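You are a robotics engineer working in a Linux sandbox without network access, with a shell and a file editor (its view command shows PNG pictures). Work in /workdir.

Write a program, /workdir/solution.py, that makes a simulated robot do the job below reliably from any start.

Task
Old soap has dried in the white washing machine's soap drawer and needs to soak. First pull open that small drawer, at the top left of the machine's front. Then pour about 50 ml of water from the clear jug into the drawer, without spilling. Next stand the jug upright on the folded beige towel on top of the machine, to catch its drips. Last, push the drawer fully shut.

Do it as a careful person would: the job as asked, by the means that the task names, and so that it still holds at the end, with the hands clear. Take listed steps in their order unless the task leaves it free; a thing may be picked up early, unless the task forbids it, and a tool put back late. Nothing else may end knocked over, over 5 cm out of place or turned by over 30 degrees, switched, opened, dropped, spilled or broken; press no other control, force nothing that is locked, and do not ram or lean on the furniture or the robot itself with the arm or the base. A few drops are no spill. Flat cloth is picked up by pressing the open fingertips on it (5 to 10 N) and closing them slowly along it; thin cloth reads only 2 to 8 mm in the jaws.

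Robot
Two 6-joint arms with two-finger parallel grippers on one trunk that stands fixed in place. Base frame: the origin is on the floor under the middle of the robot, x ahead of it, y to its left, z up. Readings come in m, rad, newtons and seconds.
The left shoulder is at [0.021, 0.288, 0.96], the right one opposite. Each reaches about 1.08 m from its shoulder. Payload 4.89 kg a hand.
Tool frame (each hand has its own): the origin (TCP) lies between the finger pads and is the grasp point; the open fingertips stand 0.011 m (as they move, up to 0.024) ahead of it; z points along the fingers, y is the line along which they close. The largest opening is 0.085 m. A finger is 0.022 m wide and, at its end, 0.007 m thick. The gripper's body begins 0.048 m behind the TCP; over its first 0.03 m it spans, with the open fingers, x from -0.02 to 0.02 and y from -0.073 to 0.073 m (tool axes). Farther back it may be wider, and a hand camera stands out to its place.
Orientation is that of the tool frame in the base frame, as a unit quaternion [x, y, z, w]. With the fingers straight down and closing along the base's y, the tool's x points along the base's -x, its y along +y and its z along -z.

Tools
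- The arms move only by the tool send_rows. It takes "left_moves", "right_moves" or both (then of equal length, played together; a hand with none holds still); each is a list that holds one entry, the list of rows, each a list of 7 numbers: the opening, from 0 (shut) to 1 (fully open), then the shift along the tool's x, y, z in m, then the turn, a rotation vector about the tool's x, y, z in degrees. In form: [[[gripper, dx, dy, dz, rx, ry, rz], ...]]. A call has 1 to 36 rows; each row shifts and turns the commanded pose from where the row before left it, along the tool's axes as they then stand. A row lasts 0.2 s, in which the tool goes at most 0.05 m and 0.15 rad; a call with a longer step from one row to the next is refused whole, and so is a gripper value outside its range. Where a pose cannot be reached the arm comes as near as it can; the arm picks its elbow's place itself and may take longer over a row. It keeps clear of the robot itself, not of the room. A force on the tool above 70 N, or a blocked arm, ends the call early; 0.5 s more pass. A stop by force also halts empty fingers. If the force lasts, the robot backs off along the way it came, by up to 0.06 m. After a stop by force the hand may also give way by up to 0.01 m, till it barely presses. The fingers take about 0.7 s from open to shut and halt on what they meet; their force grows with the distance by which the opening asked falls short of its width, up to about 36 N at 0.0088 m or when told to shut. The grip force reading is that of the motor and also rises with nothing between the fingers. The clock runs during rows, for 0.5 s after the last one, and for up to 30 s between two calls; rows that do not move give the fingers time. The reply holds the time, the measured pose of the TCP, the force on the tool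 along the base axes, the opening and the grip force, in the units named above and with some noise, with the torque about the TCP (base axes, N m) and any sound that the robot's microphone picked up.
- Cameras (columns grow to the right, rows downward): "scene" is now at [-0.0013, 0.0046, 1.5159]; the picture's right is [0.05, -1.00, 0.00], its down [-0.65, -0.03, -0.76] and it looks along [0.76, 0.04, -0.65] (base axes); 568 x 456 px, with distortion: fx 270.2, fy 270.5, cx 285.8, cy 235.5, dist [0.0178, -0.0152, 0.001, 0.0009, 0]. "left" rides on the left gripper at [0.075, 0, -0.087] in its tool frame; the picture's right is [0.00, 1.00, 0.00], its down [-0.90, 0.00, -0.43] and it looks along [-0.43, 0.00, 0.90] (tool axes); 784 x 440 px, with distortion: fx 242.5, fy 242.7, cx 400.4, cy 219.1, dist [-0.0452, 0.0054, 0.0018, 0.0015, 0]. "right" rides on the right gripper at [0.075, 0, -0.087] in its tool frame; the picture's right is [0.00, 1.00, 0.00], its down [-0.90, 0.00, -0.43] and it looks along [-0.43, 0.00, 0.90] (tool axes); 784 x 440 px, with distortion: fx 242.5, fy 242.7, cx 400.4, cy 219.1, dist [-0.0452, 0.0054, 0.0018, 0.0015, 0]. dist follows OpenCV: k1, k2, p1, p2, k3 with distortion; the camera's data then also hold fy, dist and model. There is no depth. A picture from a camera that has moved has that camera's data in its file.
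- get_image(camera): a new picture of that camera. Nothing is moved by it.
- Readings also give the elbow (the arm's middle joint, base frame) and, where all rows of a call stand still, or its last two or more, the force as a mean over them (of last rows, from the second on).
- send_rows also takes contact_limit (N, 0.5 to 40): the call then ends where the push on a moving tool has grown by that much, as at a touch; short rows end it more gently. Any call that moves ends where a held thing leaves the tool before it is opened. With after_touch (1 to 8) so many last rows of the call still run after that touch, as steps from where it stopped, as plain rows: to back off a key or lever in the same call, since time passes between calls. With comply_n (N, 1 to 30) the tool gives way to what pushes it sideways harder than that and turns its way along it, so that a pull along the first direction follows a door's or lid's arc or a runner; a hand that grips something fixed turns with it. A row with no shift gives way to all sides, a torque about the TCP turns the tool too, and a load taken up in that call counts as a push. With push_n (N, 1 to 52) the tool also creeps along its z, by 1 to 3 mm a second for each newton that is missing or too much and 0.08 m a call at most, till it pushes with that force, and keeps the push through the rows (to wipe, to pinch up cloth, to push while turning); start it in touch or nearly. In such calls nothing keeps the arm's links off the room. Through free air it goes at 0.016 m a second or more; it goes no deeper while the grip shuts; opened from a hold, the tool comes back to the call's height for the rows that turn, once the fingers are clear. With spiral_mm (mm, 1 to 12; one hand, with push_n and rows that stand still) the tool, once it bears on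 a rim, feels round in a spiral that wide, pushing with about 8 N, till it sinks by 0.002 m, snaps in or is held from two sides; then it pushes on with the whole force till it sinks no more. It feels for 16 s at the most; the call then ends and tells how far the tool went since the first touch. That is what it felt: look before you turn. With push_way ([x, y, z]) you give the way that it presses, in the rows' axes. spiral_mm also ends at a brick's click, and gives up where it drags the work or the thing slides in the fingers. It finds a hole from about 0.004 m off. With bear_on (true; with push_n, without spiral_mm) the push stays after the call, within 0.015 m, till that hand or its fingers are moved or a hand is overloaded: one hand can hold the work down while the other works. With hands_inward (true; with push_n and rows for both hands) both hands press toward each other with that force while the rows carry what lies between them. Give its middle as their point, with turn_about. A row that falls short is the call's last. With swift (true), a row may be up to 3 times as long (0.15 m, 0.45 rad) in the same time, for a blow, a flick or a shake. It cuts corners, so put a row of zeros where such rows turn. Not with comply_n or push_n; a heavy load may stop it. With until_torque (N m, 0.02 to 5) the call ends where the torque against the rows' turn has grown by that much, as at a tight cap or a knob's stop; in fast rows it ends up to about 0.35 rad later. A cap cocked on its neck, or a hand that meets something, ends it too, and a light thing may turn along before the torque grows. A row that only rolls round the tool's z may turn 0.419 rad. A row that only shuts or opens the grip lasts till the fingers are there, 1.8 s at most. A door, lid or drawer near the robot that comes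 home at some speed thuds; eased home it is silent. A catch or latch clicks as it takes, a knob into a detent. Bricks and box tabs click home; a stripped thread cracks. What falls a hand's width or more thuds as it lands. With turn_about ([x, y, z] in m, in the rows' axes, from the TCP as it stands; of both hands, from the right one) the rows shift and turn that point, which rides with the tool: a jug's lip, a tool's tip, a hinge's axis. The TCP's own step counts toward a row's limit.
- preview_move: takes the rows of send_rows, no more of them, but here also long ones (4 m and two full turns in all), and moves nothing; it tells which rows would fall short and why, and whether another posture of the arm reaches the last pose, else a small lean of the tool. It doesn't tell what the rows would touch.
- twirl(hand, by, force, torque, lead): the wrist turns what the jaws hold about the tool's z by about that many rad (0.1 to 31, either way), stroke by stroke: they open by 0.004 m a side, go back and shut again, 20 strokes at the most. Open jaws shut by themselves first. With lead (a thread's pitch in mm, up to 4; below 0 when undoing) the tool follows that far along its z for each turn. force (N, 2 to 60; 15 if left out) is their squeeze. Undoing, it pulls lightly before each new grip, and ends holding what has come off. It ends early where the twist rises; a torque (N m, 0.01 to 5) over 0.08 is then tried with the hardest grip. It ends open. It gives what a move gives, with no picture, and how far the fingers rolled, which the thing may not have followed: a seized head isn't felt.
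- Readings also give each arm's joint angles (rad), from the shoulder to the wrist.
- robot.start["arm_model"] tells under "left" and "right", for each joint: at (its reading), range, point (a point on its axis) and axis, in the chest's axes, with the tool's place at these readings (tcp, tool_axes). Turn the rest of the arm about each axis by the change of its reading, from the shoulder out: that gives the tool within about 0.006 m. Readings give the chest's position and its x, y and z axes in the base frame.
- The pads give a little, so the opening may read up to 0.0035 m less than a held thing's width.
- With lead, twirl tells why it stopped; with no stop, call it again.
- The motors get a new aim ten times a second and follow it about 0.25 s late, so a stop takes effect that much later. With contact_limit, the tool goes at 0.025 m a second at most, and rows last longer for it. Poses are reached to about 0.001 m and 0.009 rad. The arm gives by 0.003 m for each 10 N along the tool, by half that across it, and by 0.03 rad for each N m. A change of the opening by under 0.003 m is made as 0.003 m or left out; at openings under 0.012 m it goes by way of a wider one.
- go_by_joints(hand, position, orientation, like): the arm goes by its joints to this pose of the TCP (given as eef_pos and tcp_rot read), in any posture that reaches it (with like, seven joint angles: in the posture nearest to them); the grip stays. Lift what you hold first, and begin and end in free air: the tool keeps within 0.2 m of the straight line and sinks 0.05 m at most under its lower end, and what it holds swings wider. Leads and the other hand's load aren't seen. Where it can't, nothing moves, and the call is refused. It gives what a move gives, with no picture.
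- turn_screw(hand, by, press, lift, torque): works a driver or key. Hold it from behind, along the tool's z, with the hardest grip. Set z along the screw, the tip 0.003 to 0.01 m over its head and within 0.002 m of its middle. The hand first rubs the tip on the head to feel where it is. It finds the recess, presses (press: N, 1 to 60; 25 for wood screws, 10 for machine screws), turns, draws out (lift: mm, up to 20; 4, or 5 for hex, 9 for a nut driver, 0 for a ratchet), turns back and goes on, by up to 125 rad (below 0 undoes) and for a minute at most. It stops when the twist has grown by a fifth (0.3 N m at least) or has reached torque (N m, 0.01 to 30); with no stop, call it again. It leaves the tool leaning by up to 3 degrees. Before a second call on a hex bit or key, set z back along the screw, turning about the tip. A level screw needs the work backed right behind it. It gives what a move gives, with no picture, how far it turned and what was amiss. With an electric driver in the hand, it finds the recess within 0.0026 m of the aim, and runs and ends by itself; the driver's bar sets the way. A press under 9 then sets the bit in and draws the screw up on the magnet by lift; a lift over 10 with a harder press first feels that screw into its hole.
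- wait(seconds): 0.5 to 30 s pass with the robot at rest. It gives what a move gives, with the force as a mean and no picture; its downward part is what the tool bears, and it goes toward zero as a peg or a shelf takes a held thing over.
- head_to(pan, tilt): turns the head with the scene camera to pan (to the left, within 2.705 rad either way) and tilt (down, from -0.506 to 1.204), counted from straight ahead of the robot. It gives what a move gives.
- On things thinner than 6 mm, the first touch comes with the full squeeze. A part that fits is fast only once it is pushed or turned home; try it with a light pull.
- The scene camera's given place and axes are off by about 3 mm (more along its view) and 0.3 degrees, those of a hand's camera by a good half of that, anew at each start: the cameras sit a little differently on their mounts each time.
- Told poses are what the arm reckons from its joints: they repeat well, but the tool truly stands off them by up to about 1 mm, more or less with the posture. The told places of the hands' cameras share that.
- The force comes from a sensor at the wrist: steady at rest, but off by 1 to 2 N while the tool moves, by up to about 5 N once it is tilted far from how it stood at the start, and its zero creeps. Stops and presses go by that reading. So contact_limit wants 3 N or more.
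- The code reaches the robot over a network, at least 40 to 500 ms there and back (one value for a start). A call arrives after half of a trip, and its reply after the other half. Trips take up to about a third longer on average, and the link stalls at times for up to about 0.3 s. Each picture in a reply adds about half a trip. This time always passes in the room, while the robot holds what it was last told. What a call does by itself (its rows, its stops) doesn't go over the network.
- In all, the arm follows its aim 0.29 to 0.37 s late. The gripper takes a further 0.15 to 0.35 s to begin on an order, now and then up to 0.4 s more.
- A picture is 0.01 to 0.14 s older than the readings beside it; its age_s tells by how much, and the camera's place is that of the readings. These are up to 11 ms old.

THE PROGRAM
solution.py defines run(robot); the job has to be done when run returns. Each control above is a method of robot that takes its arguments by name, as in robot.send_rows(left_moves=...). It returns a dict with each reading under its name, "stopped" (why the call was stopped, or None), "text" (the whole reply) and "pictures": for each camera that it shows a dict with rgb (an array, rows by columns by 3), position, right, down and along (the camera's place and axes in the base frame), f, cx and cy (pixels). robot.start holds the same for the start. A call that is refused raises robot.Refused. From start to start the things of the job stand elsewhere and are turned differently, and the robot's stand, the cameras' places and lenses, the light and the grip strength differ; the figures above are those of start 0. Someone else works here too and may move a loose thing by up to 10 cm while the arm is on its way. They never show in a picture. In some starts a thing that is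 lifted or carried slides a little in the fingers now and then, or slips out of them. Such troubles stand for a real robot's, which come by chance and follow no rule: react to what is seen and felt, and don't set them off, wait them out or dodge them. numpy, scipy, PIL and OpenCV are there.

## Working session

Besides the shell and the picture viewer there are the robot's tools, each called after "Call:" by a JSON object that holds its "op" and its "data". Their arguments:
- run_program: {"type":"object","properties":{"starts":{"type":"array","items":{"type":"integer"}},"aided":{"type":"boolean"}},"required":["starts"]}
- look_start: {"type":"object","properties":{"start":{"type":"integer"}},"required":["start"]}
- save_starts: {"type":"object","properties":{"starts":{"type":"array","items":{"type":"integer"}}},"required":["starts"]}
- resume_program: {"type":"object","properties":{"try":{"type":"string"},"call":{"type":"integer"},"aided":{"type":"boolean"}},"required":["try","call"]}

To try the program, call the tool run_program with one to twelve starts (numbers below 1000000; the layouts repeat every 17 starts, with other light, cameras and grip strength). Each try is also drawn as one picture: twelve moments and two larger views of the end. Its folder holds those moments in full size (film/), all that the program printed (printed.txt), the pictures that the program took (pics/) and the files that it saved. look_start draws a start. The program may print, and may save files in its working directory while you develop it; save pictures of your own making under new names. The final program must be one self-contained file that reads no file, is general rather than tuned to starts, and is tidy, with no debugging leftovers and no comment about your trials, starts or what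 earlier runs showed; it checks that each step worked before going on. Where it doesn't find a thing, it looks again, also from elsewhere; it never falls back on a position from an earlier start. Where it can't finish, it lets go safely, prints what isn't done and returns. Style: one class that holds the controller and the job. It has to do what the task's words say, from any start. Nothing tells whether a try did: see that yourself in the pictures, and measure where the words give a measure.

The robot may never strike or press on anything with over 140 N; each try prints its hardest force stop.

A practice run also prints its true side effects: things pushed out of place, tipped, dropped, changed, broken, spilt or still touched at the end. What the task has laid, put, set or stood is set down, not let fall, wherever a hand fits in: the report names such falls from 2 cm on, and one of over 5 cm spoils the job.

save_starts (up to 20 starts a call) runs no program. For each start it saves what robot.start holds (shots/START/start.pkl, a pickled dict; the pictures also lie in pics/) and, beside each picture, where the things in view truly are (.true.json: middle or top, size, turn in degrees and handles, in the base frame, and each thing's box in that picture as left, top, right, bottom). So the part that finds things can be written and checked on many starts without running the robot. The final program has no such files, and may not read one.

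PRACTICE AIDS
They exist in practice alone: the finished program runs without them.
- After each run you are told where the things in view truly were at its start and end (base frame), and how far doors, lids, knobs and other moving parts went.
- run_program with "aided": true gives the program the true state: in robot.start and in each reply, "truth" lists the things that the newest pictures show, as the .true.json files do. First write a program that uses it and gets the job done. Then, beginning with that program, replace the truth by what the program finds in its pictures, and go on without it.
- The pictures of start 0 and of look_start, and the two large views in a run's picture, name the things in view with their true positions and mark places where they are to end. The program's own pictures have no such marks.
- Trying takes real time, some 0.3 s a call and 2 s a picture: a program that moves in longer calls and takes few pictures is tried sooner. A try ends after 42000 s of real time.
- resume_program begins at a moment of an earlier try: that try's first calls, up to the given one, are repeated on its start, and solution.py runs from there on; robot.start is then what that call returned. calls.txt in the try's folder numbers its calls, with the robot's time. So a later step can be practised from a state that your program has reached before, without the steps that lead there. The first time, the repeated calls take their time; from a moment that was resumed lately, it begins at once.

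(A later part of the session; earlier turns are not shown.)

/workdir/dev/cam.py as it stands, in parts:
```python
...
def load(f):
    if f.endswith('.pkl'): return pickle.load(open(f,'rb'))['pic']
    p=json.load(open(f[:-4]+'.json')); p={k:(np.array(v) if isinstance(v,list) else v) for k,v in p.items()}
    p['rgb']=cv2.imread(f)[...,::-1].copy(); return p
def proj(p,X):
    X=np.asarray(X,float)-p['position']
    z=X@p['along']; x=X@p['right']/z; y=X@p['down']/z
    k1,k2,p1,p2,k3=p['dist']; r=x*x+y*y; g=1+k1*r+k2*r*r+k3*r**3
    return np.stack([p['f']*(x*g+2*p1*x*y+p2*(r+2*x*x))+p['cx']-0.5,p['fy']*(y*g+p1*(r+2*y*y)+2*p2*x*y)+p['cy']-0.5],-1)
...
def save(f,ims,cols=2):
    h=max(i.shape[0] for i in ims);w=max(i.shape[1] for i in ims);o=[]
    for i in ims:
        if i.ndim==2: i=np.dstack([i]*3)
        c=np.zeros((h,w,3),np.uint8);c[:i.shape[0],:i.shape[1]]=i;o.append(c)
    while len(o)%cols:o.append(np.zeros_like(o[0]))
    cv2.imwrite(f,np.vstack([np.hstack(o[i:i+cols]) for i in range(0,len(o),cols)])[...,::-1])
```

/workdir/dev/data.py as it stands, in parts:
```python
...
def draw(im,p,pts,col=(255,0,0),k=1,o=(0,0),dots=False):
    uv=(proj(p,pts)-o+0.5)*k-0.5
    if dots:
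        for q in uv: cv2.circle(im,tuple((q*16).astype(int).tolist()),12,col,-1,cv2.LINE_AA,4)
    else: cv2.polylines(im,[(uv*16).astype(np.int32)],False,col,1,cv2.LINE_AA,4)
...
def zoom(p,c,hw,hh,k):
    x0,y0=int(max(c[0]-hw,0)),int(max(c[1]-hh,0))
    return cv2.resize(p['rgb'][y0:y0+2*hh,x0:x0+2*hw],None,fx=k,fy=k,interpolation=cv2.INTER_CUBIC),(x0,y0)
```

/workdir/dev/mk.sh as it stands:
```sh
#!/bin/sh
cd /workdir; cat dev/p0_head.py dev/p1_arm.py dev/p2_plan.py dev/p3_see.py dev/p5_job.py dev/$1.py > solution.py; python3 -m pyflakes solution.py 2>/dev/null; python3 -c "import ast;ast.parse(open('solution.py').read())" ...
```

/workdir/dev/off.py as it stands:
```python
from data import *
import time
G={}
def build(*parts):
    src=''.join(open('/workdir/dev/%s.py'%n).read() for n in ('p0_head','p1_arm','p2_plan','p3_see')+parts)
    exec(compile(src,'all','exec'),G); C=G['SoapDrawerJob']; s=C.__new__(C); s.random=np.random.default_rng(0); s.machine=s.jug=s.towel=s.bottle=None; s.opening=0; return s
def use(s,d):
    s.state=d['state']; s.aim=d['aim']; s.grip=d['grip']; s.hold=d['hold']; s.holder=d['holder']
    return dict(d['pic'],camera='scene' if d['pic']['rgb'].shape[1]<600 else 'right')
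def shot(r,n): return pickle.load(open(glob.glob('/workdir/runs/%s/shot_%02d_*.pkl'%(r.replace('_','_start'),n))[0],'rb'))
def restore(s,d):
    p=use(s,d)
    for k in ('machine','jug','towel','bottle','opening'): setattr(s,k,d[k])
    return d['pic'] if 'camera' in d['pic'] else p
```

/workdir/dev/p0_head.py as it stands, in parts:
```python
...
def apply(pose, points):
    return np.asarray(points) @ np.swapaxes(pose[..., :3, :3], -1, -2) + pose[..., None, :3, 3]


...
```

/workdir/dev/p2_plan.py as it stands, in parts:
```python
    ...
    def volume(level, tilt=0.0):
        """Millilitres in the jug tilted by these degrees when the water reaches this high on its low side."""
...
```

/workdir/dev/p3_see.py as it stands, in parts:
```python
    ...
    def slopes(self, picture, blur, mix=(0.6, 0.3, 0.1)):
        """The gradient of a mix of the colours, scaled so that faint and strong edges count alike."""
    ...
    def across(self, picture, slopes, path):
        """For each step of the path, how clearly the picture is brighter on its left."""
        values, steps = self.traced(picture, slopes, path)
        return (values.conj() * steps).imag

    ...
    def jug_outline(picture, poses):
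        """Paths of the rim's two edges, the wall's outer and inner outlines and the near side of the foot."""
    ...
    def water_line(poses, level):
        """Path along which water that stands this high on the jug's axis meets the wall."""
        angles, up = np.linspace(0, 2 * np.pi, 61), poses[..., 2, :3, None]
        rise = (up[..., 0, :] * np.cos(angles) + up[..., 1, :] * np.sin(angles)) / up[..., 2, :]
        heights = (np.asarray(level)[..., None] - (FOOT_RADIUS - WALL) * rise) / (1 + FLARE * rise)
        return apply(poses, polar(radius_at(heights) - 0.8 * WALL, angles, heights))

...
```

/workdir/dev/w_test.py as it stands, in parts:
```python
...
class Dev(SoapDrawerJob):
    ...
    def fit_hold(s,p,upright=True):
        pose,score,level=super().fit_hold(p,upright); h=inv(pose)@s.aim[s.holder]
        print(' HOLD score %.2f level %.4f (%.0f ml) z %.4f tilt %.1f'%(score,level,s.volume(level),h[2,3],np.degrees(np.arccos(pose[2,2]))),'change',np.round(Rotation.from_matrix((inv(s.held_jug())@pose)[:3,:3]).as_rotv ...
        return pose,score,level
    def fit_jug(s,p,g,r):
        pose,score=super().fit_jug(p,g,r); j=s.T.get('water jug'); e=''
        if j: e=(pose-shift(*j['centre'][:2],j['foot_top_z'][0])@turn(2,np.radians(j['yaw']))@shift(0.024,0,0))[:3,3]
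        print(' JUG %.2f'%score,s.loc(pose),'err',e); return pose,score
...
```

Call:
{"op": "run_program", "data": {"starts": [2,3,4,5,7,9,10,23], "aided": true}}

```text
start 2: the program ran to its end; ended at 201 s after 91 calls; force stops 0; side effects: none; picture: runs/022_start2/film.png
truly, at the start (base frame, m): washing machine soap drawer middle [0.746, -0.005, 0.77], slid to 0.0 (shut 0.0, open 0.2); water jug middle [0.767, -0.142, 0.93], turned -51.0 degrees; folded hand towel middle [0.793, -0.41, 0.878], turned -7.0 degrees; washing machine power button middle [0.623, -0.328, 0.76], slid to -0.0 (shut 0.0, open 0.002); washing machine start button middle [0.611, -0.433, 0.76], slid to -0.0 (shut 0.0, open 0.002)
truly, at the end (base frame, m): washing machine soap drawer middle [0.746, -0.005, 0.77], slid to -0.0 (shut 0.0, open 0.2); water jug middle [0.762, -0.388, 0.974], turned -37.0 degrees; folded hand towel middle [0.793, -0.41, 0.872], turned -7.0 degrees; microwave door middle [0.372, 0.652, 0.992], turned to 0.0 degrees (shut 0.0, open 100.0); microwave power dial middle [0.596, 0.598, 1.045], turned to 180.0 degrees (shut 0.0, open 180.0); microwave timer dial middle [0.596, 0.598, 0.948], turned to -0.0 degrees (shut 0.0, open 300.0)
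truly, parts that move: washing machine soap drawer slides from 0 (shut) to 200 (open) mm: 0 at the start, 0 to 180.4 on the way, -0 at the end; washing machine power button slides from 0 (shut) to 2 (open) mm: -0 at the start, -0 to -0 on the way, -0 at the end; washing machine start button slides from 0 (shut) to 2 (open) mm: -0 at the start, -0 to -0 on the way, -0 at the end; microwave door turns from 0 (shut) to 100 (open) degrees: 0 at the start, 0 to 0 on the way, 0 at the end; microwave power dial turns from 0 (shut) to 180 (open) degrees: 180 at the start, 180 to 180 on the way, 180 at the end; microwave timer dial turns from 0 (shut) to 300 (open) degrees: -0 at the start, -0 to -0 on the way, -0 at the end; washing machine program dial turns from 0 (shut) to 315 (open) degrees: -0 at the start, -0 to -0 on the way, -0 at the end; washing machine door turns from 0 (shut) to 130 (open) degrees: 0 at the start, 0 to 0 on the way, 0 at the end
0.0] w 0.0851   
 shot 21 standsontowel scene
 TOWEL True (array([ 0.1866, -0.3976,  0.85  ]), array([-0.0128,  0.0036]))
< stands_on_towel True
> shut_drawer
  r t175.5 w752 n22 [-0.2104  0.      0.8667] F [-0.7, -1.6, -1.2] w 0.0   
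  r t177.4 w760 n5 [-0.1834  0.0006  0.8059] F [-1.3, -1.7, -1.1] w 0.0   
  r t186.4 w804 n35 [-0.0101  0.0004  0.8058] F [-2.7, -2.0, -0.8] w 0.0   
  r t189.6 w820 n18 [0.0023 0.0005 0.8058] F [-2.8, -1.0, -0.4] w 0.0 {'contact_limit': 15} stopped in row 12 (right hand): the force on the tool changed by as mu 
  r t190.9 w826 n2 [-0.0046 -0.0001  0.8058] F [-0.8, -1.9, -1.1] w 0.0   
  r t192.5 w832 n3 [-0.0604 -0.0004  0.865 ] F [-1.0, -0.6, -1.8] w 0.0   
  r t194.4 w840 n5 [-0.1135 -0.0304  1.0273] F [-0.4, -1.2, -1.3] w 0.0851   
 shot 22 viewdrawer right
 OPENING 0.000 -0.0
> let_go
> put_aside
  l t196.2 w847 n1 [-0.3448  0.5012  1.2802] F [0.1, 0.0, 0.0] w 0.0851   
  r t200.7 w862 n18 [-0.2127 -0.59    1.2802] F [0.1, -0.2, -0.6] w 0.0851   
                                                                                                                                                                                                                                                                                                                                                                                                                                                                                                                                                                                                                                                                                                                                                                                                                                                                                                                                                                                                                                                                                                                                                                                                                                                                                                                                                                                                                                                                                                                                                            .

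start 3: the program ran to its end; ended at 177 s after 93 calls; force stops 0; side effects: none; picture: runs/022_start3/film.png
truly, at the start (base frame, m): washing machine soap drawer middle [0.712, 0.093, 0.77], slid to 0.0 (shut 0.0, open 0.2); water jug middle [0.766, 0.132, 0.93], turned -111.0 degrees; folded hand towel middle [0.78, -0.229, 0.878], turned -153.0 degrees; microwave power dial middle [0.491, 0.673, 1.045], turned to 180.0 degrees (shut 0.0, open 180.0); washing machine program dial middle [0.62, -0.088, 0.776], turned to -0.0 degrees (shut 0.0, open 315.0); washing machine power button middle [0.629, -0.243, 0.76], slid to -0.0 (shut 0.0, open 0.002); microwave timer dial middle [0.491, 0.673, 0.948], turned to -0.0 degrees (shut 0.0, open 300.0); aired towel middle [0.736, 0.693, 1.188], its own corners [[0.738, 0.559, 1.076], [0.746, 0.821, 1.079], [0.736, 0.816, 1.081], [0.732, 0.565, 1.084]], 7% lying open
truly, at the end (base frame, m): washing machine soap drawer middle [0.712, 0.093, 0.77], slid to -0.0 (shut 0.0, open 0.2); water jug middle [0.81, -0.21, 0.973], turned -143.0 degrees; folded hand towel middle [0.78, -0.229, 0.872], turned -153.0 degrees; microwave power dial middle [0.491, 0.673, 1.045], turned to 180.0 degrees (shut 0.0, open 180.0); microwave door middle [0.261, 0.701, 0.992], turned to 0.0 degrees (shut 0.0, open 100.0); microwave timer dial middle [0.491, 0.673, 0.948], turned to -0.0 degrees (shut 0.0, open 300.0); aired towel middle [0.736, 0.693, 1.188], its own corners [[0.738, 0.559, 1.076], [0.746, 0.821, 1.079], [0.736, 0.816, 1.081], [0.732, 0.565, 1.084]], 7% lying open
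truly, parts that move: washing machine soap drawer slides from 0 (shut) to 200 (open) mm: 0 at the start, 0 to 180.3 on the way, -0 at the end; microwave power dial turns from 0 (shut) to 180 (open) degrees: 180 at the start, 180 to 180 on the way, 180 at the end; washing machine program dial turns from 0 (shut) to 315 (open) degrees: -0 at the start, -0 to -0 on the way, -0 at the end; washing machine power button slides from 0 (shut) to 2 (open) mm: -0 at the start, -0 to -0 on the way, -0 at the end; microwave timer dial turns from 0 (shut) to 300 (open) degrees: -0 at the start, -0 to -0 on the way, -0 at the end; microwave door turns from 0 (shut) to 100 (open) degrees: 0 at the start, 0 to 0 on the way, 0 at the end; washing machine start button slides from 0 (shut) to 2 (open) mm: -0 at the start, -0 to -0 on the way, -0 at the end; washing machine door turns from 0 (shut) to 130 (open) degrees: 0 at the start, 0 to 0 on the way, 0 at the end
0.1, -0.4, 0.0] w 0.0851   
 shot 21 standsontowel scene
 TOWEL True (array([ 0.1625, -0.3193,  0.85  ]), array([-0.0118,  0.0058]))
< stands_on_towel True
> shut_drawer
  r t153.2 w667 n24 [-0.2105 -0.0005  0.8659] F [-1.6, 0.8, 0.6] w 0.0   
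  r t154.9 w674 n5 [-0.1844 -0.0001  0.806 ] F [-2.1, 0.9, 0.3] w 0.0   
  r t163.4 w716 n35 [-0.0101 -0.0001  0.8051] F [-3.1, 1.5, 0.5] w 0.0   
  r t166.2 w730 n18 [0.0027 0.     0.8051] F [-4.1, 0.8, 0.7] w 0.0 {'contact_limit': 15} stopped in row 11 (right hand): the force on the tool changed by as mu 
  r t167.4 w735 n2 [-0.004   0.      0.8063] F [-1.1, 0.7, 0.6] w 0.0   
  r t168.7 w741 n3 [-0.0606 -0.0003  0.8659] F [-1.7, 1.1, -0.1] w 0.0   
  r t170.4 w747 n5 [-0.1156 -0.0302  1.0273] F [-1.2, 1.1, 0.3] w 0.0851   
 shot 22 viewdrawer right
 OPENING 0.000 -0.0
> let_go
> put_aside
  l t171.6 w752 n1 [-0.2476  0.4534  1.2799] F [-0.2, -0.6, -0.4] w 0.0851   
  r t177.1 w770 n20 [-0.2452 -0.6461  1.2807] F [0.1, 0.1, -0.3] w 0.0851   
                                                                                                                                                                                                                                                                                                                                                                                                                                                                                                                                                                                                                                                                                                                                                                                                                                                                                                                                                                                                                                                                                                                                                                                                                                                                                                                                                                                                                                                                                                                                                            .

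start 4: the program ran to its end; ended at 170 s after 90 calls; force stops 0; side effects: none; picture: runs/022_start4/film.png
truly, at the start (base frame, m): washing machine soap drawer middle [0.724, 0.02, 0.77], slid to 0.0 (shut 0.0, open 0.2); water jug middle [0.759, 0.019, 0.93], turned 17.0 degrees; folded hand towel middle [0.752, -0.302, 0.878], turned 29.0 degrees; washing machine power button middle [0.615, -0.308, 0.76], slid to -0.0 (shut 0.0, open 0.002); washing machine program dial middle [0.619, -0.153, 0.776], turned to -0.0 degrees (shut 0.0, open 315.0); washing machine start button middle [0.606, -0.412, 0.76], slid to -0.0 (shut 0.0, open 0.002); microwave power dial middle [0.552, 0.617, 1.045], turned to 180.0 degrees (shut 0.0, open 180.0)
truly, at the end (base frame, m): washing machine soap drawer middle [0.724, 0.02, 0.77], slid to -0.0 (shut 0.0, open 0.2); water jug middle [0.72, -0.286, 0.974], turned -24.0 degrees; folded hand towel middle [0.752, -0.302, 0.872], turned 29.0 degrees; microwave power dial middle [0.552, 0.617, 1.045], turned to 180.0 degrees (shut 0.0, open 180.0); microwave door middle [0.325, 0.662, 0.992], turned to 0.0 degrees (shut 0.0, open 100.0); microwave timer dial middle [0.552, 0.617, 0.948], turned to -0.0 degrees (shut 0.0, open 300.0)
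truly, parts that move: washing machine soap drawer slides from 0 (shut) to 200 (open) mm: 0 at the start, 0 to 181.2 on the way, -0 at the end; washing machine power button slides from 0 (shut) to 2 (open) mm: -0 at the start, -0 to -0 on the way, -0 at the end; washing machine program dial turns from 0 (shut) to 315 (open) degrees: -0 at the start, -0 to -0 on the way, -0 at the end; washing machine start button slides from 0 (shut) to 2 (open) mm: -0 at the start, -0 to -0 on the way, -0 at the end; microwave power dial turns from 0 (shut) to 180 (open) degrees: 180 at the start, 180 to 180 on the way, 180 at the end; microwave door turns from 0 (shut) to 100 (open) degrees: 0 at the start, 0 to 0 on the way, 0 at the end; microwave timer dial turns from 0 (shut) to 300 (open) degrees: -0 at the start, -0 to -0 on the way, -0 at the end; washing machine door turns from 0 (shut) to 130 (open) degrees: 0 at the start, 0 to 0 on the way, 0 at the end
 [-0.4, 0.4, 0.1] w 0.0852   
 shot 21 standsontowel scene
 TOWEL True (array([ 0.1469, -0.3287,  0.85  ]), array([-0.0112, -0.0042]))
< stands_on_towel True
> shut_drawer
  r t146.2 w633 n23 [-0.2101  0.0004  0.8662] F [-0.8, 0.7, 0.0] w 0.0   
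  r t148.0 w641 n5 [-0.1848  0.0003  0.8057] F [-1.7, 0.1, 0.2] w 0.0   
  r t156.6 w681 n35 [-0.0108  0.0008  0.8054] F [-2.2, 1.4, 0.7] w 0.0   
  r t159.6 w698 n18 [0.0029 0.0008 0.8058] F [-2.7, 1.4, 0.2] w 0.0 {'contact_limit': 15} stopped in row 13 (right hand): the force on the tool changed by as mu 
  r t160.8 w704 n2 [-0.0043 -0.0003  0.8057] F [-0.2, 0.7, 0.1] w 0.0   
  r t162.2 w709 n3 [-0.0605 -0.0006  0.865 ] F [0.4, 0.5, -0.2] w 0.0   
  r t163.9 w715 n5 [-0.1151 -0.0302  1.0264] F [-0.3, 0.7, 0.1] w 0.0852   
 shot 22 viewdrawer right
 OPENING 0.000 -0.0
> let_go
> put_aside
  l t165.1 w720 n1 [-0.2991  0.4956  1.28  ] F [1.0, 0.4, -0.7] w 0.0852   
  r t169.7 w735 n19 [-0.2145 -0.6011  1.2786] F [-0.6, 0.4, -0.3] w 0.0852   
                                                                                                                                                                                                                                                                                                                                                                                                                                                                                                                                                                                                                                                                                                                                                                                                                                                                                                                                                                                                                                                                                                                                                                                                                                                                                                                                                                                                                                                                                                                                                            .

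start 5: the program ran to its end; ended at 196 s after 91 calls; force stops 0; side effects: none; picture: runs/022_start5/film.png
truly, at the start (base frame, m): washing machine soap drawer middle [0.732, 0.176, 0.77], slid to 0.0 (shut 0.0, open 0.2); water jug middle [0.751, 0.084, 0.93], turned 55.0 degrees; folded hand towel middle [0.803, -0.239, 0.878], turned -178.0 degrees; washing machine power button middle [0.66, -0.162, 0.76], slid to -0.0 (shut 0.0, open 0.002); washing machine program dial middle [0.647, -0.008, 0.776], turned to -0.0 degrees (shut 0.0, open 315.0); washing machine start button middle [0.664, -0.267, 0.76], slid to -0.0 (shut 0.0, open 0.002)
truly, at the end (base frame, m): washing machine soap drawer middle [0.732, 0.176, 0.77], slid to -0.0 (shut 0.0, open 0.2); water jug middle [0.767, -0.231, 0.975], turned -20.0 degrees; folded hand towel middle [0.803, -0.239, 0.872], turned -178.0 degrees; microwave power dial middle [0.493, 0.749, 1.045], turned to 180.0 degrees (shut 0.0, open 180.0); microwave door middle [0.262, 0.769, 0.992], turned to 0.0 degrees (shut 0.0, open 100.0); microwave timer dial middle [0.493, 0.749, 0.948], turned to -0.0 degrees (shut 0.0, open 300.0); aired towel middle [0.737, 0.776, 1.188], its own corners [[0.743, 0.643, 1.076], [0.743, 0.905, 1.079], [0.733, 0.9, 1.081], [0.737, 0.648, 1.084]], 7% lying open
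truly, parts that move: washing machine soap drawer slides from 0 (shut) to 200 (open) mm: 0 at the start, 0 to 180.5 on the way, -0 at the end; washing machine power button slides from 0 (shut) to 2 (open) mm: -0 at the start, -0 to -0 on the way, -0 at the end; washing machine program dial turns from 0 (shut) to 315 (open) degrees: -0 at the start, -0 to -0 on the way, -0 at the end; washing machine start button slides from 0 (shut) to 2 (open) mm: -0 at the start, -0 to -0 on the way, -0 at the end; microwave power dial turns from 0 (shut) to 180 (open) degrees: 180 at the start, 180 to 180 on the way, 180 at the end; microwave door turns from 0 (shut) to 100 (open) degrees: 0 at the start, 0 to 0 on the way, 0 at the end; microwave timer dial turns from 0 (shut) to 300 (open) degrees: -0 at the start, -0 to -0 on the way, -0 at the end; washing machine door turns from 0 (shut) to 130 (open) degrees: 0 at the start, 0 to 0 on the way, 0 at the end
.0, 0.0] w 0.0851   
 shot 21 standsontowel scene
 TOWEL True (array([ 0.1495, -0.422 ,  0.85  ]), array([-0.0132, -0.0017]))
< stands_on_towel True
> shut_drawer
  r t169.0 w719 n26 [-0.212  -0.0001  0.8671] F [1.1, -1.4, -0.6] w 0.0   
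  r t170.9 w727 n5 [-0.1853 -0.0001  0.8066] F [0.1, -1.6, -0.4] w 0.0   
  r t179.7 w772 n35 [-0.0109  0.0003  0.806 ] F [-1.4, -1.8, -0.6] w 0.0   
  r t182.8 w789 n18 [0.0026 0.0001 0.8061] F [-0.6, -0.5, -1.1] w 0.0 {'contact_limit': 15} stopped in row 12 (right hand): the force on the tool changed by as mu 
  r t184.1 w796 n2 [-0.0042 -0.0001  0.8061] F [1.5, -1.6, -0.9] w 0.0   
  r t185.6 w801 n3 [-0.0601 -0.0006  0.8656] F [0.6, -1.2, -1.5] w 0.0   
  r t187.5 w808 n5 [-0.115  -0.0304  1.0264] F [0.9, -0.3, -0.9] w 0.0851   
 shot 22 viewdrawer right
 OPENING 0.000 -0.0
> let_go
> put_aside
  l t189.1 w814 n1 [-0.2547  0.3815  1.2805] F [0.8, -0.2, 0.0] w 0.0851   
  r t195.5 w833 n23 [-0.2909 -0.7171  1.2799] F [0.3, -0.3, -0.2] w 0.0851   
                                                                                                                                                                                                                                                                                                                                                                                                                                                                                                                                                                                                                                                                                                                                                                                                                                                                                                                                                                                                                                                                                                                                                                                                                                                                                                                                                                                                                                                                                                                                                            .

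start 7: the program ran to its end; ended at 80 s after 37 calls; force stops 0; side effects: none; picture: runs/022_start7/film.png
truly, at the start (base frame, m): washing machine soap drawer middle [0.668, 0.16, 0.77], slid to 0.0 (shut 0.0, open 0.2); water jug middle [0.686, 0.114, 0.93], turned 134.0 degrees; folded hand towel middle [0.758, -0.212, 0.878], turned -73.0 degrees; washing machine program dial middle [0.596, -0.029, 0.776], turned to -0.0 degrees (shut 0.0, open 315.0); washing machine power button middle [0.621, -0.182, 0.76], slid to -0.0 (shut 0.0, open 0.002); washing machine start button middle [0.632, -0.286, 0.76], slid to -0.0 (shut 0.0, open 0.002)
truly, at the end (base frame, m): washing machine soap drawer middle [0.488, 0.141, 0.77], slid to 0.1812 (shut 0.0, open 0.2); water jug middle [0.686, 0.114, 0.93], turned 134.0 degrees; folded hand towel middle [0.758, -0.212, 0.878], turned -73.0 degrees; aired towel middle [0.631, 0.76, 1.188], its own corners [[0.647, 0.627, 1.076], [0.628, 0.889, 1.079], [0.618, 0.883, 1.081], [0.64, 0.632, 1.084]], 7% lying open; microwave timer dial middle [0.389, 0.715, 0.948], turned to -0.0 degrees (shut 0.0, open 300.0); microwave door middle [0.158, 0.718, 0.992], turned to 0.0 degrees (shut 0.0, open 100.0)
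truly, parts that move: washing machine soap drawer slides from 0 (shut) to 200 (open) mm: 0 at the start, 0 to 181.2 on the way, 181.2 at the end; washing machine program dial turns from 0 (shut) to 315 (open) degrees: -0 at the start, -0 to -0 on the way, -0 at the end; washing machine power button slides from 0 (shut) to 2 (open) mm: -0 at the start, -0 to -0 on the way, -0 at the end; washing machine start button slides from 0 (shut) to 2 (open) mm: -0 at the start, -0 to -0 on the way, -0 at the end; microwave timer dial turns from 0 (shut) to 300 (open) degrees: -0 at the start, -0 to -0 on the way, -0 at the end; microwave door turns from 0 (shut) to 100 (open) degrees: 0 at the start, 0 to 0 on the way, 0 at the end; washing machine door turns from 0 (shut) to 130 (open) degrees: 0 at the start, 0 to 0 on the way, 0 at the end; microwave power dial turns from 0 (shut) to 180 (open) degrees: 180 at the start, 180 to 180 on the way, 180 at the end
4, 0.4] w 0.0851   
 shot 5 viewdrawer right
 OPENING 0.179 0.1812
> bring_over_drawer
> find_jug
  r t57.5 w225 n6 [ 0.0863 -0.0513  1.1036] F [-0.7, 0.2, 0.2] w 0.0851   
 shot 6 lookat right
 JUG 0.75 [ 0.1002 -0.038   0.8577] err [-0.0023 -0.0064  0.0077]
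  r t60.6 w237 n8 [ 0.0744 -0.033   1.1042] F [-0.6, 1.0, 1.1] w 0.0851   
 shot 7 lookat right
 JUG 0.76 [ 0.0988 -0.0326  0.8568] err [-0.0042 -0.0012  0.0068]
> take
  r t67.8 w264 n23 [ 0.0878 -0.0875  1.0605] F [0.0, -0.1, 0.5] w 0.0389   
 shot 8 jugstillthere right
 JUG 0.86 [ 0.1078 -0.0359  0.8567] err [ 0.005  -0.0035  0.0067]
INJECT jug [0.0714 0.0266]
  r t69.9 w274 n3 [ 0.1432 -0.0751  1.0488] F [-0.1, -0.2, 0.6] w 0.0389   
Not done: pouring the water, standing the jug on the towel, shutting the drawer; the right arm stopped short (out of reach).
> let_go
> put_aside
  l t71.1 w278 n1 [-0.1592  0.4179  1.2799] F [0.4, 1.0, 0.1] w 0.0851   
  r t79.8 w307 n25 [-0.2773 -0.6767  1.2785] F [-0.1, 1.0, 0.6] w 0.0389   
                                                                                                                                                                                                                                                                                                                                                                                                                                                                                                                                                                                                                                                                                                                                                                                                                                                                                                                                                                                                                                                                                                                                                                                                                                                                                                                                                                                                                                                                                                                                                            .

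start 9: the program ran to its end; ended at 211 s after 98 calls; force stops 0; side effects: none; picture: runs/022_start9/film.png
truly, at the start (base frame, m): washing machine soap drawer middle [0.746, 0.077, 0.77], slid to 0.0 (shut 0.0, open 0.2); water jug middle [0.847, 0.068, 0.93], turned 18.0 degrees; folded hand towel middle [0.829, -0.175, 0.878], turned 150.0 degrees; washing machine program dial middle [0.641, -0.095, 0.776], turned to -0.0 degrees (shut 0.0, open 315.0); washing machine power button middle [0.637, -0.251, 0.76], slid to -0.0 (shut 0.0, open 0.002); microwave power dial middle [0.572, 0.674, 1.045], turned to 180.0 degrees (shut 0.0, open 180.0)
truly, at the end (base frame, m): washing machine soap drawer middle [0.746, 0.077, 0.77], slid to -0.0 (shut 0.0, open 0.2); water jug middle [0.812, -0.167, 0.975], turned -5.0 degrees; folded hand towel middle [0.829, -0.175, 0.873], turned 150.0 degrees; microwave door middle [0.346, 0.719, 0.992], turned to 0.0 degrees (shut 0.0, open 100.0); microwave power dial middle [0.572, 0.674, 1.045], turned to 180.0 degrees (shut 0.0, open 180.0); microwave timer dial middle [0.572, 0.674, 0.948], turned to -0.0 degrees (shut 0.0, open 300.0)
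truly, parts that move: washing machine soap drawer slides from 0 (shut) to 200 (open) mm: 0 at the start, 0 to 180.6 on the way, -0 at the end; washing machine program dial turns from 0 (shut) to 315 (open) degrees: -0 at the start, -0 to -0 on the way, -0 at the end; washing machine power button slides from 0 (shut) to 2 (open) mm: -0 at the start, -0 to -0 on the way, -0 at the end; microwave power dial turns from 0 (shut) to 180 (open) degrees: 180 at the start, 180 to 180 on the way, 180 at the end; microwave door turns from 0 (shut) to 100 (open) degrees: 0 at the start, 0 to 0 on the way, 0 at the end; microwave timer dial turns from 0 (shut) to 300 (open) degrees: -0 at the start, -0 to -0 on the way, -0 at the end; washing machine start button slides from 0 (shut) to 2 (open) mm: -0 at the start, -0 to -0 on the way, -0 at the end; washing machine door turns from 0 (shut) to 130 (open) degrees: 0 at the start, 0 to 0 on the way, 0 at the end
7, -0.2] w 0.0851   
 shot 21 standsontowel scene
 TOWEL True (array([ 0.2055, -0.2389,  0.85  ]), array([-0.0026,  0.0051]))
< stands_on_towel True
> shut_drawer
  r t185.3 w767 n24 [-0.211   0.0001  0.8664] F [0.7, -0.4, -1.0] w 0.0   
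  r t187.1 w774 n5 [-0.1841 -0.      0.8063] F [0.2, -0.6, -1.7] w 0.0   
  r t195.6 w818 n35 [-0.0098 -0.0001  0.8059] F [-1.4, 0.0, -1.1] w 0.0   
  r t198.9 w833 n18 [0.0028 0.0001 0.806 ] F [-0.2, -0.6, -1.3] w 0.0 {'contact_limit': 15} stopped in row 13 (right hand): the force on the tool changed by as mu 
  r t200.2 w840 n2 [-0.0042 -0.0004  0.8061] F [0.8, -0.9, -1.0] w 0.0   
  r t202.4 w848 n3 [-0.0602  0.0008  0.8646] F [0.6, -0.8, -1.3] w 0.0   
  r t204.2 w855 n5 [-0.1147 -0.0297  1.0263] F [1.0, -0.5, -1.5] w 0.0848   
 shot 22 viewdrawer right
 OPENING 0.000 -0.0
> let_go
> put_aside
  l t205.5 w859 n1 [-0.3183  0.4404  1.2803] F [-0.2, -0.6, 0.6] w 0.0383   
  r t211.1 w877 n20 [-0.2283 -0.6552  1.2809] F [0.6, -0.2, -0.6] w 0.0848   
                                                                                                                                                                                                                                                                                                                                                                                                                                                                                                                                                                                                                                                                                                                                                                                                                                                                                                                                                                                                                                                                                                                                                                                                                                                                                                                                                                                                                                                                                                                                                            .

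start 10: the program ran to its end; ended at 175 s after 93 calls; force stops 0; side effects: none; picture: runs/022_start10/film.png
truly, at the start (base frame, m): washing machine soap drawer middle [0.723, 0.119, 0.77], slid to 0.0 (shut 0.0, open 0.2); water jug middle [0.857, 0.03, 0.93], turned 1.0 degrees; folded hand towel middle [0.778, -0.237, 0.878], turned -114.0 degrees; washing machine power button middle [0.654, -0.22, 0.76], slid to -0.0 (shut 0.0, open 0.002); washing machine program dial middle [0.64, -0.065, 0.776], turned to -0.0 degrees (shut 0.0, open 315.0); washing machine start button middle [0.659, -0.325, 0.76], slid to -0.0 (shut 0.0, open 0.002)
truly, at the end (base frame, m): washing machine soap drawer middle [0.723, 0.119, 0.77], slid to 0.0 (shut 0.0, open 0.2); water jug middle [0.742, -0.236, 0.974], turned -7.0 degrees; folded hand towel middle [0.778, -0.237, 0.872], turned -114.0 degrees; microwave power dial middle [0.479, 0.69, 1.045], turned to 180.0 degrees (shut 0.0, open 180.0); microwave door middle [0.249, 0.708, 0.992], turned to 0.0 degrees (shut 0.0, open 100.0); microwave timer dial middle [0.479, 0.69, 0.948], turned to -0.0 degrees (shut 0.0, open 300.0); aired towel middle [0.723, 0.719, 1.188], its own corners [[0.731, 0.586, 1.076], [0.728, 0.848, 1.079], [0.719, 0.843, 1.081], [0.725, 0.592, 1.084]], 7% lying open
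truly, parts that move: washing machine soap drawer slides from 0 (shut) to 200 (open) mm: 0 at the start, 0 to 181.4 on the way, 0 at the end; washing machine power button slides from 0 (shut) to 2 (open) mm: -0 at the start, -0 to -0 on the way, -0 at the end; washing machine program dial turns from 0 (shut) to 315 (open) degrees: -0 at the start, -0 to -0 on the way, -0 at the end; washing machine start button slides from 0 (shut) to 2 (open) mm: -0 at the start, -0 to -0 on the way, -0 at the end; microwave power dial turns from 0 (shut) to 180 (open) degrees: 180 at the start, 180 to 180 on the way, 180 at the end; microwave door turns from 0 (shut) to 100 (open) degrees: 0 at the start, 0 to 0 on the way, 0 at the end; microwave timer dial turns from 0 (shut) to 300 (open) degrees: -0 at the start, -0 to -0 on the way, -0 at the end; washing machine door turns from 0 (shut) to 130 (open) degrees: 0 at the start, 0 to 0 on the way, 0 at the end
[0.7, 0.8, -0.9] w 0.0852   
 shot 22 standsontowel scene
 TOWEL True (array([ 0.1346, -0.3667,  0.85  ]), array([-0.0089, -0.0057]))
< stands_on_towel True
> shut_drawer
  r t149.5 w632 n24 [-0.2103  0.0009  0.8664] F [-0.2, -0.1, 0.4] w 0.0   
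  r t152.1 w642 n5 [-0.1837  0.0005  0.8064] F [-1.0, 0.7, 0.4] w 0.0   
  r t161.3 w687 n35 [-0.0106  0.0009  0.8055] F [-1.5, -0.2, 0.7] w 0.0   
  r t164.3 w703 n18 [0.0031 0.0005 0.8058] F [-2.1, 0.7, 0.3] w 0.0 {'contact_limit': 15} stopped in row 12 (right hand): the force on the tool changed by as mu 
  r t165.3 w708 n2 [-0.0044  0.0004  0.8055] F [0.2, 0.0, 0.8] w 0.0   
  r t166.6 w713 n3 [-0.0601 -0.0001  0.8653] F [-0.5, 0.6, -0.4] w 0.0   
  r t168.3 w719 n5 [-0.1152 -0.0303  1.0266] F [-0.1, 0.9, -0.1] w 0.0852   
 shot 23 viewdrawer right
 OPENING 0.000 0.0
> let_go
> put_aside
  l t169.4 w723 n1 [-0.2362  0.4444  1.2801] F [0.8, -0.2, 0.1] w 0.0852   
  r t175.0 w743 n21 [-0.2887 -0.6526  1.2811] F [0.3, 0.6, -0.2] w 0.0852   
                                                                                                                                                                                                                                                                                                                                                                                                                                                                                                                                                                                                                                                                                                                                                                                                                                                                                                                                                                                                                                                                                                                                                                                                                                                                                                                                                                                                                                                                                                                                                            .

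start 23: the program ran to its end; ended at 201 s after 97 calls; force stops 0; side effects: none; picture: runs/022_start23/film.png
truly, at the start (base frame, m): washing machine soap drawer middle [0.714, 0.155, 0.77], slid to 0.0 (shut 0.0, open 0.2); water jug middle [0.842, 0.137, 0.93], turned 9.0 degrees; folded hand towel middle [0.813, -0.141, 0.878], turned 65.0 degrees; washing machine power button middle [0.631, -0.181, 0.76], slid to -0.0 (shut 0.0, open 0.002); washing machine program dial middle [0.623, -0.026, 0.776], turned to -0.0 degrees (shut 0.0, open 315.0); washing machine start button middle [0.631, -0.286, 0.76], slid to -0.0 (shut 0.0, open 0.002); microwave power dial middle [0.494, 0.735, 1.045], turned to 180.0 degrees (shut 0.0, open 180.0)
truly, at the end (base frame, m): washing machine soap drawer middle [0.714, 0.155, 0.77], slid to -0.0 (shut 0.0, open 0.2); water jug middle [0.793, -0.129, 0.974], turned -32.0 degrees; folded hand towel middle [0.813, -0.141, 0.872], turned 65.0 degrees; microwave power dial middle [0.494, 0.735, 1.045], turned to 180.0 degrees (shut 0.0, open 180.0); microwave door middle [0.264, 0.763, 0.992], turned to 0.0 degrees (shut 0.0, open 100.0); microwave timer dial middle [0.494, 0.735, 0.948], turned to -0.0 degrees (shut 0.0, open 300.0); aired towel middle [0.738, 0.755, 1.188], its own corners [[0.74, 0.621, 1.076], [0.749, 0.883, 1.079], [0.739, 0.878, 1.081], [0.734, 0.627, 1.084]], 7% lying open
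truly, parts that move: washing machine soap drawer slides from 0 (shut) to 200 (open) mm: 0 at the start, 0 to 180.9 on the way, -0 at the end; washing machine power button slides from 0 (shut) to 2 (open) mm: -0 at the start, -0 to -0 on the way, -0 at the end; washing machine program dial turns from 0 (shut) to 315 (open) degrees: -0 at the start, -0 to -0 on the way, -0 at the end; washing machine start button slides from 0 (shut) to 2 (open) mm: -0 at the start, -0 to -0 on the way, -0 at the end; microwave power dial turns from 0 (shut) to 180 (open) degrees: 180 at the start, 180 to 180 on the way, 180 at the end; microwave door turns from 0 (shut) to 100 (open) degrees: 0 at the start, 0 to 0 on the way, 0 at the end; microwave timer dial turns from 0 (shut) to 300 (open) degrees: -0 at the start, -0 to -0 on the way, -0 at the end; tumble dryer water tank slides from 0 (shut) to 200 (open) mm: 0 at the start, 0 to 0 on the way, 0 at the end
-0.3] w 0.0853   
 shot 22 standsontowel scene
 TOWEL True (array([ 0.2037, -0.303 ,  0.85  ]), array([ 0.0011, -0.0039]))
< stands_on_towel True
> shut_drawer
  r t174.9 w723 n26 [-0.2102 -0.0005  0.8661] F [-2.1, -0.1, -0.3] w 0.0   
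  r t176.8 w729 n5 [-0.1845 -0.0006  0.8054] F [-1.9, 0.3, -0.9] w 0.0   
  r t185.5 w773 n35 [-0.0105 -0.      0.8052] F [-2.9, -0.8, -1.1] w 0.0   
  r t188.6 w789 n18 [ 0.003  -0.0002  0.8056] F [-2.6, 0.1, -1.3] w 0.0 {'contact_limit': 15} stopped in row 12 (right hand): the force on the tool changed by as mu 
  r t189.8 w796 n2 [-0.0044  0.0002  0.8055] F [-1.0, 0.5, -0.7] w 0.0   
  r t191.3 w802 n3 [-0.0604 -0.0011  0.8655] F [-1.3, 0.6, -1.5] w 0.0   
  r t193.1 w808 n5 [-0.1155 -0.0306  1.0269] F [-1.4, -0.1, -1.5] w 0.0853   
 shot 23 viewdrawer right
 OPENING 0.000 -0.0
> let_go
> put_aside
  l t194.6 w814 n1 [-0.2465  0.3948  1.2802] F [0.1, 0.4, 0.8] w 0.0853   
  r t200.7 w835 n22 [-0.2538 -0.7057  1.2795] F [-0.5, 0.0, -0.6] w 0.0853   
                                                                                                                                                                                                                                                                                                                                                                                                                                                                                                                                                                                                                                                                                                                                                                                                                                                                                                                                                                                                                                                                                                                                                                                                                                                                                                                                                                                                                                                                                                                                                            .
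```

```bash
cd /workdir; dev/mk.sh w_log; for n in 2 3 4 5 9 10 23; do echo == $n; grep -E "MODE|INJECT|^ JUG|^ TOWEL|^< |3.5} stopped" runs/022_start$n/printed.txt | sed -E 's/^ JUG (....).*/J\1/; s/^ TOWEL (True|False).*array\((.*)\)\)/T\2/; s/.*F (\[.*\]) w.*stopped.*/STOP\1/' | tr -s ' ' | tr '\n' ';'; echo; done
```

```text
 1190  6758 61058 solution.py
== 2
MODE 2;T[-0.0143, 0.0028];J0.86;J0.77;INJECT jug [-0.0241 -0.0029];J0.69;< take False;J0.84;J0.81;J0.71;J0.82;< take True;< bring_over_drawer 0;INJECT towel [0.0968 0.0191];T[-0.0129, 0.006 ];T[-0.0057, -0.0009];< hover_over_towel True;J0.71;J0.76;T[-0.0128, 0.0036];< stands_on_towel True;
== 3
MODE 1;T[-0.0086, 0.0063];J0.79;J0.86;J0.79;INJECT jug [ 0.0482 -0.0347];STOP[-0.2, 0.3, 0.6];< take False;J0.89;J0.84;J0.77;J0.70;< take True;< bring_over_drawer 0;INJECT towel [ 0.0791 -0.0008];T[-0.0046, 0.0017];T[-0.0056, 0.0011];< hover_over_towel True;J0.77;J0.82;T[-0.0118, 0.0058];< stands_on_towel True;
== 4
MODE 1;T[-0.0098, -0.0043];J0.79;J0.88;J0.79;INJECT jug [0.0271 0.0244];STOP[-0.6, 0.1, 1.1];< take False;J0.72;J0.87;J0.79;J0.80;< take True;< bring_over_drawer 0;INJECT towel [-0.024 0.0913];T[-0.015, 0.007];T[-0.0089, -0.0017];< hover_over_towel True;J0.82;J0.78;T[-0.0112, -0.0042];< stands_on_towel True;
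== 5
MODE 2;T[-0.0048, -0.0028];J0.81;J0.78;INJECT jug [ 0.031 -0.0297];J0.19;< take False;J0.79;J0.72;J0.72;J0.71;< take True;< bring_over_drawer 0;INJECT towel [0.0747 0.0331];T[-0.014 , 0.0008];T[-0.0075, -0.0045];< hover_over_towel True;J0.65;J0.64;T[-0.0132, -0.0017];< stands_on_towel True;
== 9
MODE 0;T[-0.002 , 0.0089];J0.72;J0.81;INJECT jug [ 0.0728 -0.0164];J0.35;< take False;J0.89;J0.80;J0.81;J0.68;< take True;< bring_over_drawer 20;INJECT towel [0.0764 0.0167];T[0.003 , 0.0019];T[-0.0055, -0.0036];< hover_over_towel True;J0.76;J0.72;T[-0.0026, 0.0051];< stands_on_towel True;
== 10
MODE 2;T[-0.0061, -0.0054];J0.72;J0.75;INJECT jug [ 0.0432 -0.0065];J0.34;< take False;J0.82;J0.78;J0.73;J0.66;< take True;< bring_over_drawer 20;INJECT towel [-0.0258 0.0821];T[-0.0175, 0.0001];T[-0.0132, 0.0004];< hover_over_towel True;J0.79;J0.70;T[-0.0089, -0.0057];< stands_on_towel True;
== 23
MODE 1;T[ 0.0073, -0.0064];J0.76;J0.78;J0.74;INJECT jug [-0.072 -0.0617];J0.19;< take False;J0.73;J0.80;J0.73;J0.67;< take True;< bring_over_drawer 20;INJECT towel [0.0652 0.0081];T[-0.0041, -0.0003];T[-0.01 , 0.0003];< hover_over_towel True;J0.76;J0.71;T[ 0.0011, -0.0039];< stands_on_towel True;
```

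```bash
cd /workdir/dev; cat > g10.py <<'EOF'
from off import *
s=build('p5_job'); ims=[]; levels=np.arange(0.035,0.115,0.0001)
for r in sorted(sum([glob.glob('/workdir/runs/'+a) for a in sys.argv[1:]],[])):
    txt=open(r+'/printed.txt').read()
    if 'stands_on_towel True' not in txt: continue
    g=[float(x) for x in re.findall(r'< gauge ([\d.]+)',txt)]; fs=sorted(glob.glob(r+'/shot_*lookat*')); V=[]
    for f in fs[:2]+fs[-2:]:
        d=pickle.load(open(f,'rb')); p=restore(s,d); pose,sc=s.fit_jug(p,s.jug,0.06)
        w=s.across(p,s.slopes(p,1.0)+s.slopes(p,1.5,(1.3,-0.8,-0.5)),s.water_line(pose,levels)).mean(1); lv=levels[w.argmin()]; V.append(s.volume(lv))
        if r[-2:]=='49':
            c=proj(p,apply(pose,[[0,0,0.085]]))[0]; im,o=zoom(p,c,75,100,3); draw(im,p,s.water_line(pose,lv)[::2],col=(0,0,255),k=3,o=o,dots=True); ims.append(cv2.copyMakeBorder(im,0,600-im.shape[0],0,450-im.shape[1],0))
    print(r[-2:],'in hand %.0f -> %.0f = %.0f'%(g[0],g[-1],g[0]-g[-1]),'| standing',np.round(V),'= %.0f'%(np.mean(V[:2])-np.mean(V[2:])))
if ims: save('/tmp/z.png',ims,4)
EOF
OMP_NUM_THREADS=1 python3 g10.py '019*' '020*'
```

```text
35 in hand 564 -> 516 = 48 | standing [567. 571. 515. 519.] = 52
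42 in hand 565 -> 517 = 48 | standing [552. 572. 514. 512.] = 49
45 in hand 458 -> 405 = 53 | standing [465. 469. 414. 414.] = 52
46 in hand 495 -> 446 = 49 | standing [489. 477. 444. 447.] = 37
47 in hand 502 -> 459 = 43 | standing [503. 504. 455. 452.] = 50
48 in hand 431 -> 380 = 51 | standing [440. 446. 374. 392.] = 60
49 in hand 443 -> 369 = 73 | standing [443. 452. 400. 405.] = 45
50 in hand 516 -> 471 = 45 | standing [520. 512. 468. 474.] = 45
51 in hand 562 -> 512 = 50 | standing [568. 563. 514. 516.] = 51
```

View /tmp/z.png

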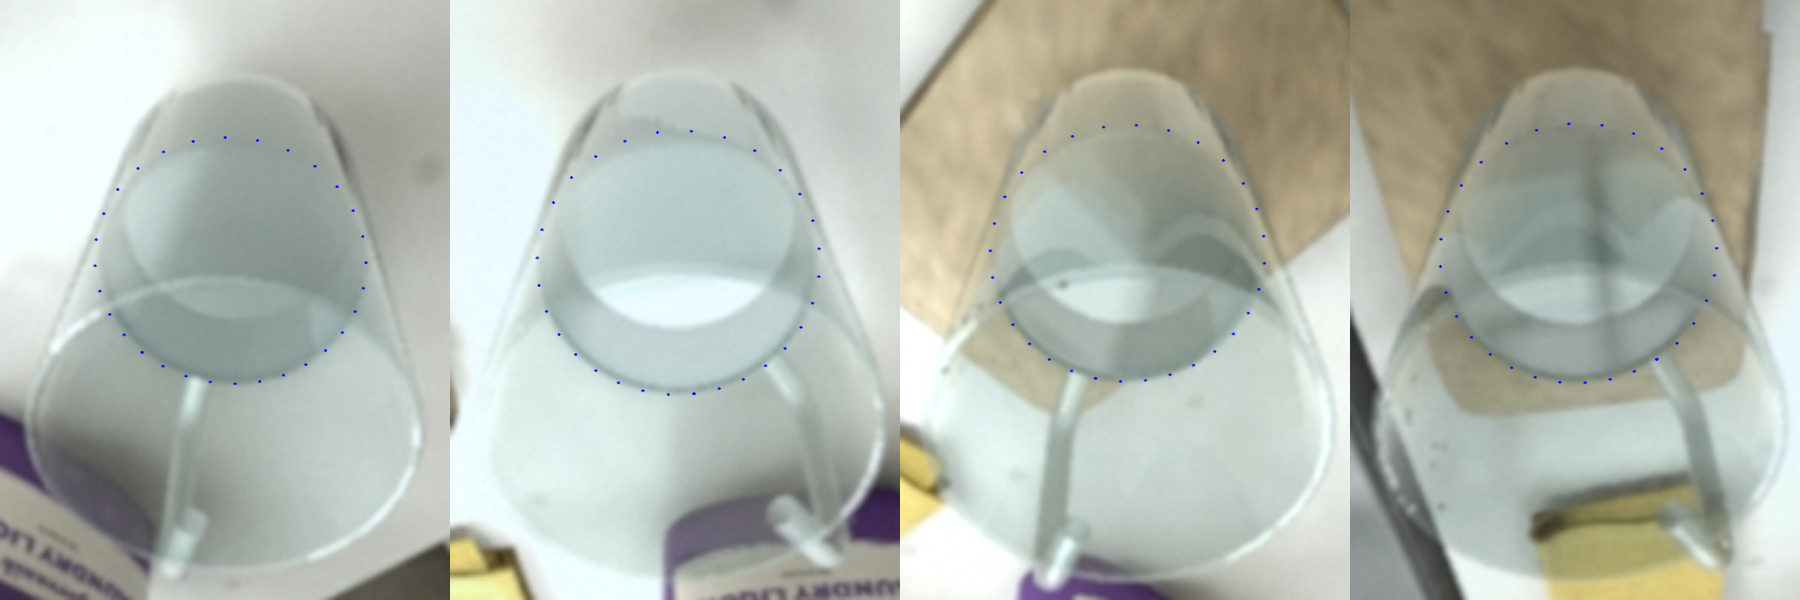

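```bash
cd /workdir/dev; cat > g11.py <<'EOF'
from off import *
s=build('p5_job'); ims=[]; raws=[]; levels=np.arange(0.05,0.075,0.001)
for r,n,l2 in (('020_49',13,0.0685),('020_49',18,0.0624),('020_49',20,0.0624)):
    d=shot(r,n); p=restore(s,d); pose,sc,lv=s.fit_hold(p)
    print(n,'%.3f %.4f'%(sc,lv),np.round(-s.across(p,s.slopes(p,1.5),s.water_line(pose,levels)).mean(1),1))
    c=proj(p,apply(pose,[[0,0,0.052]]))[0]; im,o=zoom(p,c,80,80,4); raws.append(im.copy())
    for path in s.jug_outline(p,pose): draw(im,p,path,k=4,o=o,dots=True)
    draw(im,p,s.water_line(pose,lv),col=(0,0,255),k=4,o=o,dots=True); draw(im,p,s.water_line(pose,l2),col=(0,200,0),k=4,o=o,dots=True); ims.append(im)
save('/tmp/z.png',[cv2.copyMakeBorder(im,0,640-im.shape[0],0,640-im.shape[1],0) for im in ims],3)
EOF
OMP_NUM_THREADS=1 python3 g11.py
```

```text
13 0.538 0.0680 [ 0.2  0.2  0.2  0.2  0.1  0.1 -0.  -0.1 -0.1 -0.1 -0.2 -0.2 -0.3 -0.3 -0.2  0.   0.3  0.6  0.7  0.6  0.5  0.3  0.2  0.1  0.1]
18 0.514 0.0580 [-0.1 -0.2 -0.2 -0.2 -0.1  0.   0.2  0.3  0.3  0.3  0.2  0.2  0.2  0.1  0.1  0.1  0.1  0.1  0.1  0.1  0.1  0.1  0.1  0.1  0.1]
20 0.666 0.0585 [-0.  -0.1 -0.1 -0.1  0.   0.2  0.5  0.7  0.8  0.8  0.7  0.6  0.5  0.3  0.3  0.2  0.2  0.2  0.2  0.2  0.2  0.2  0.2  0.1  0.1]
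```

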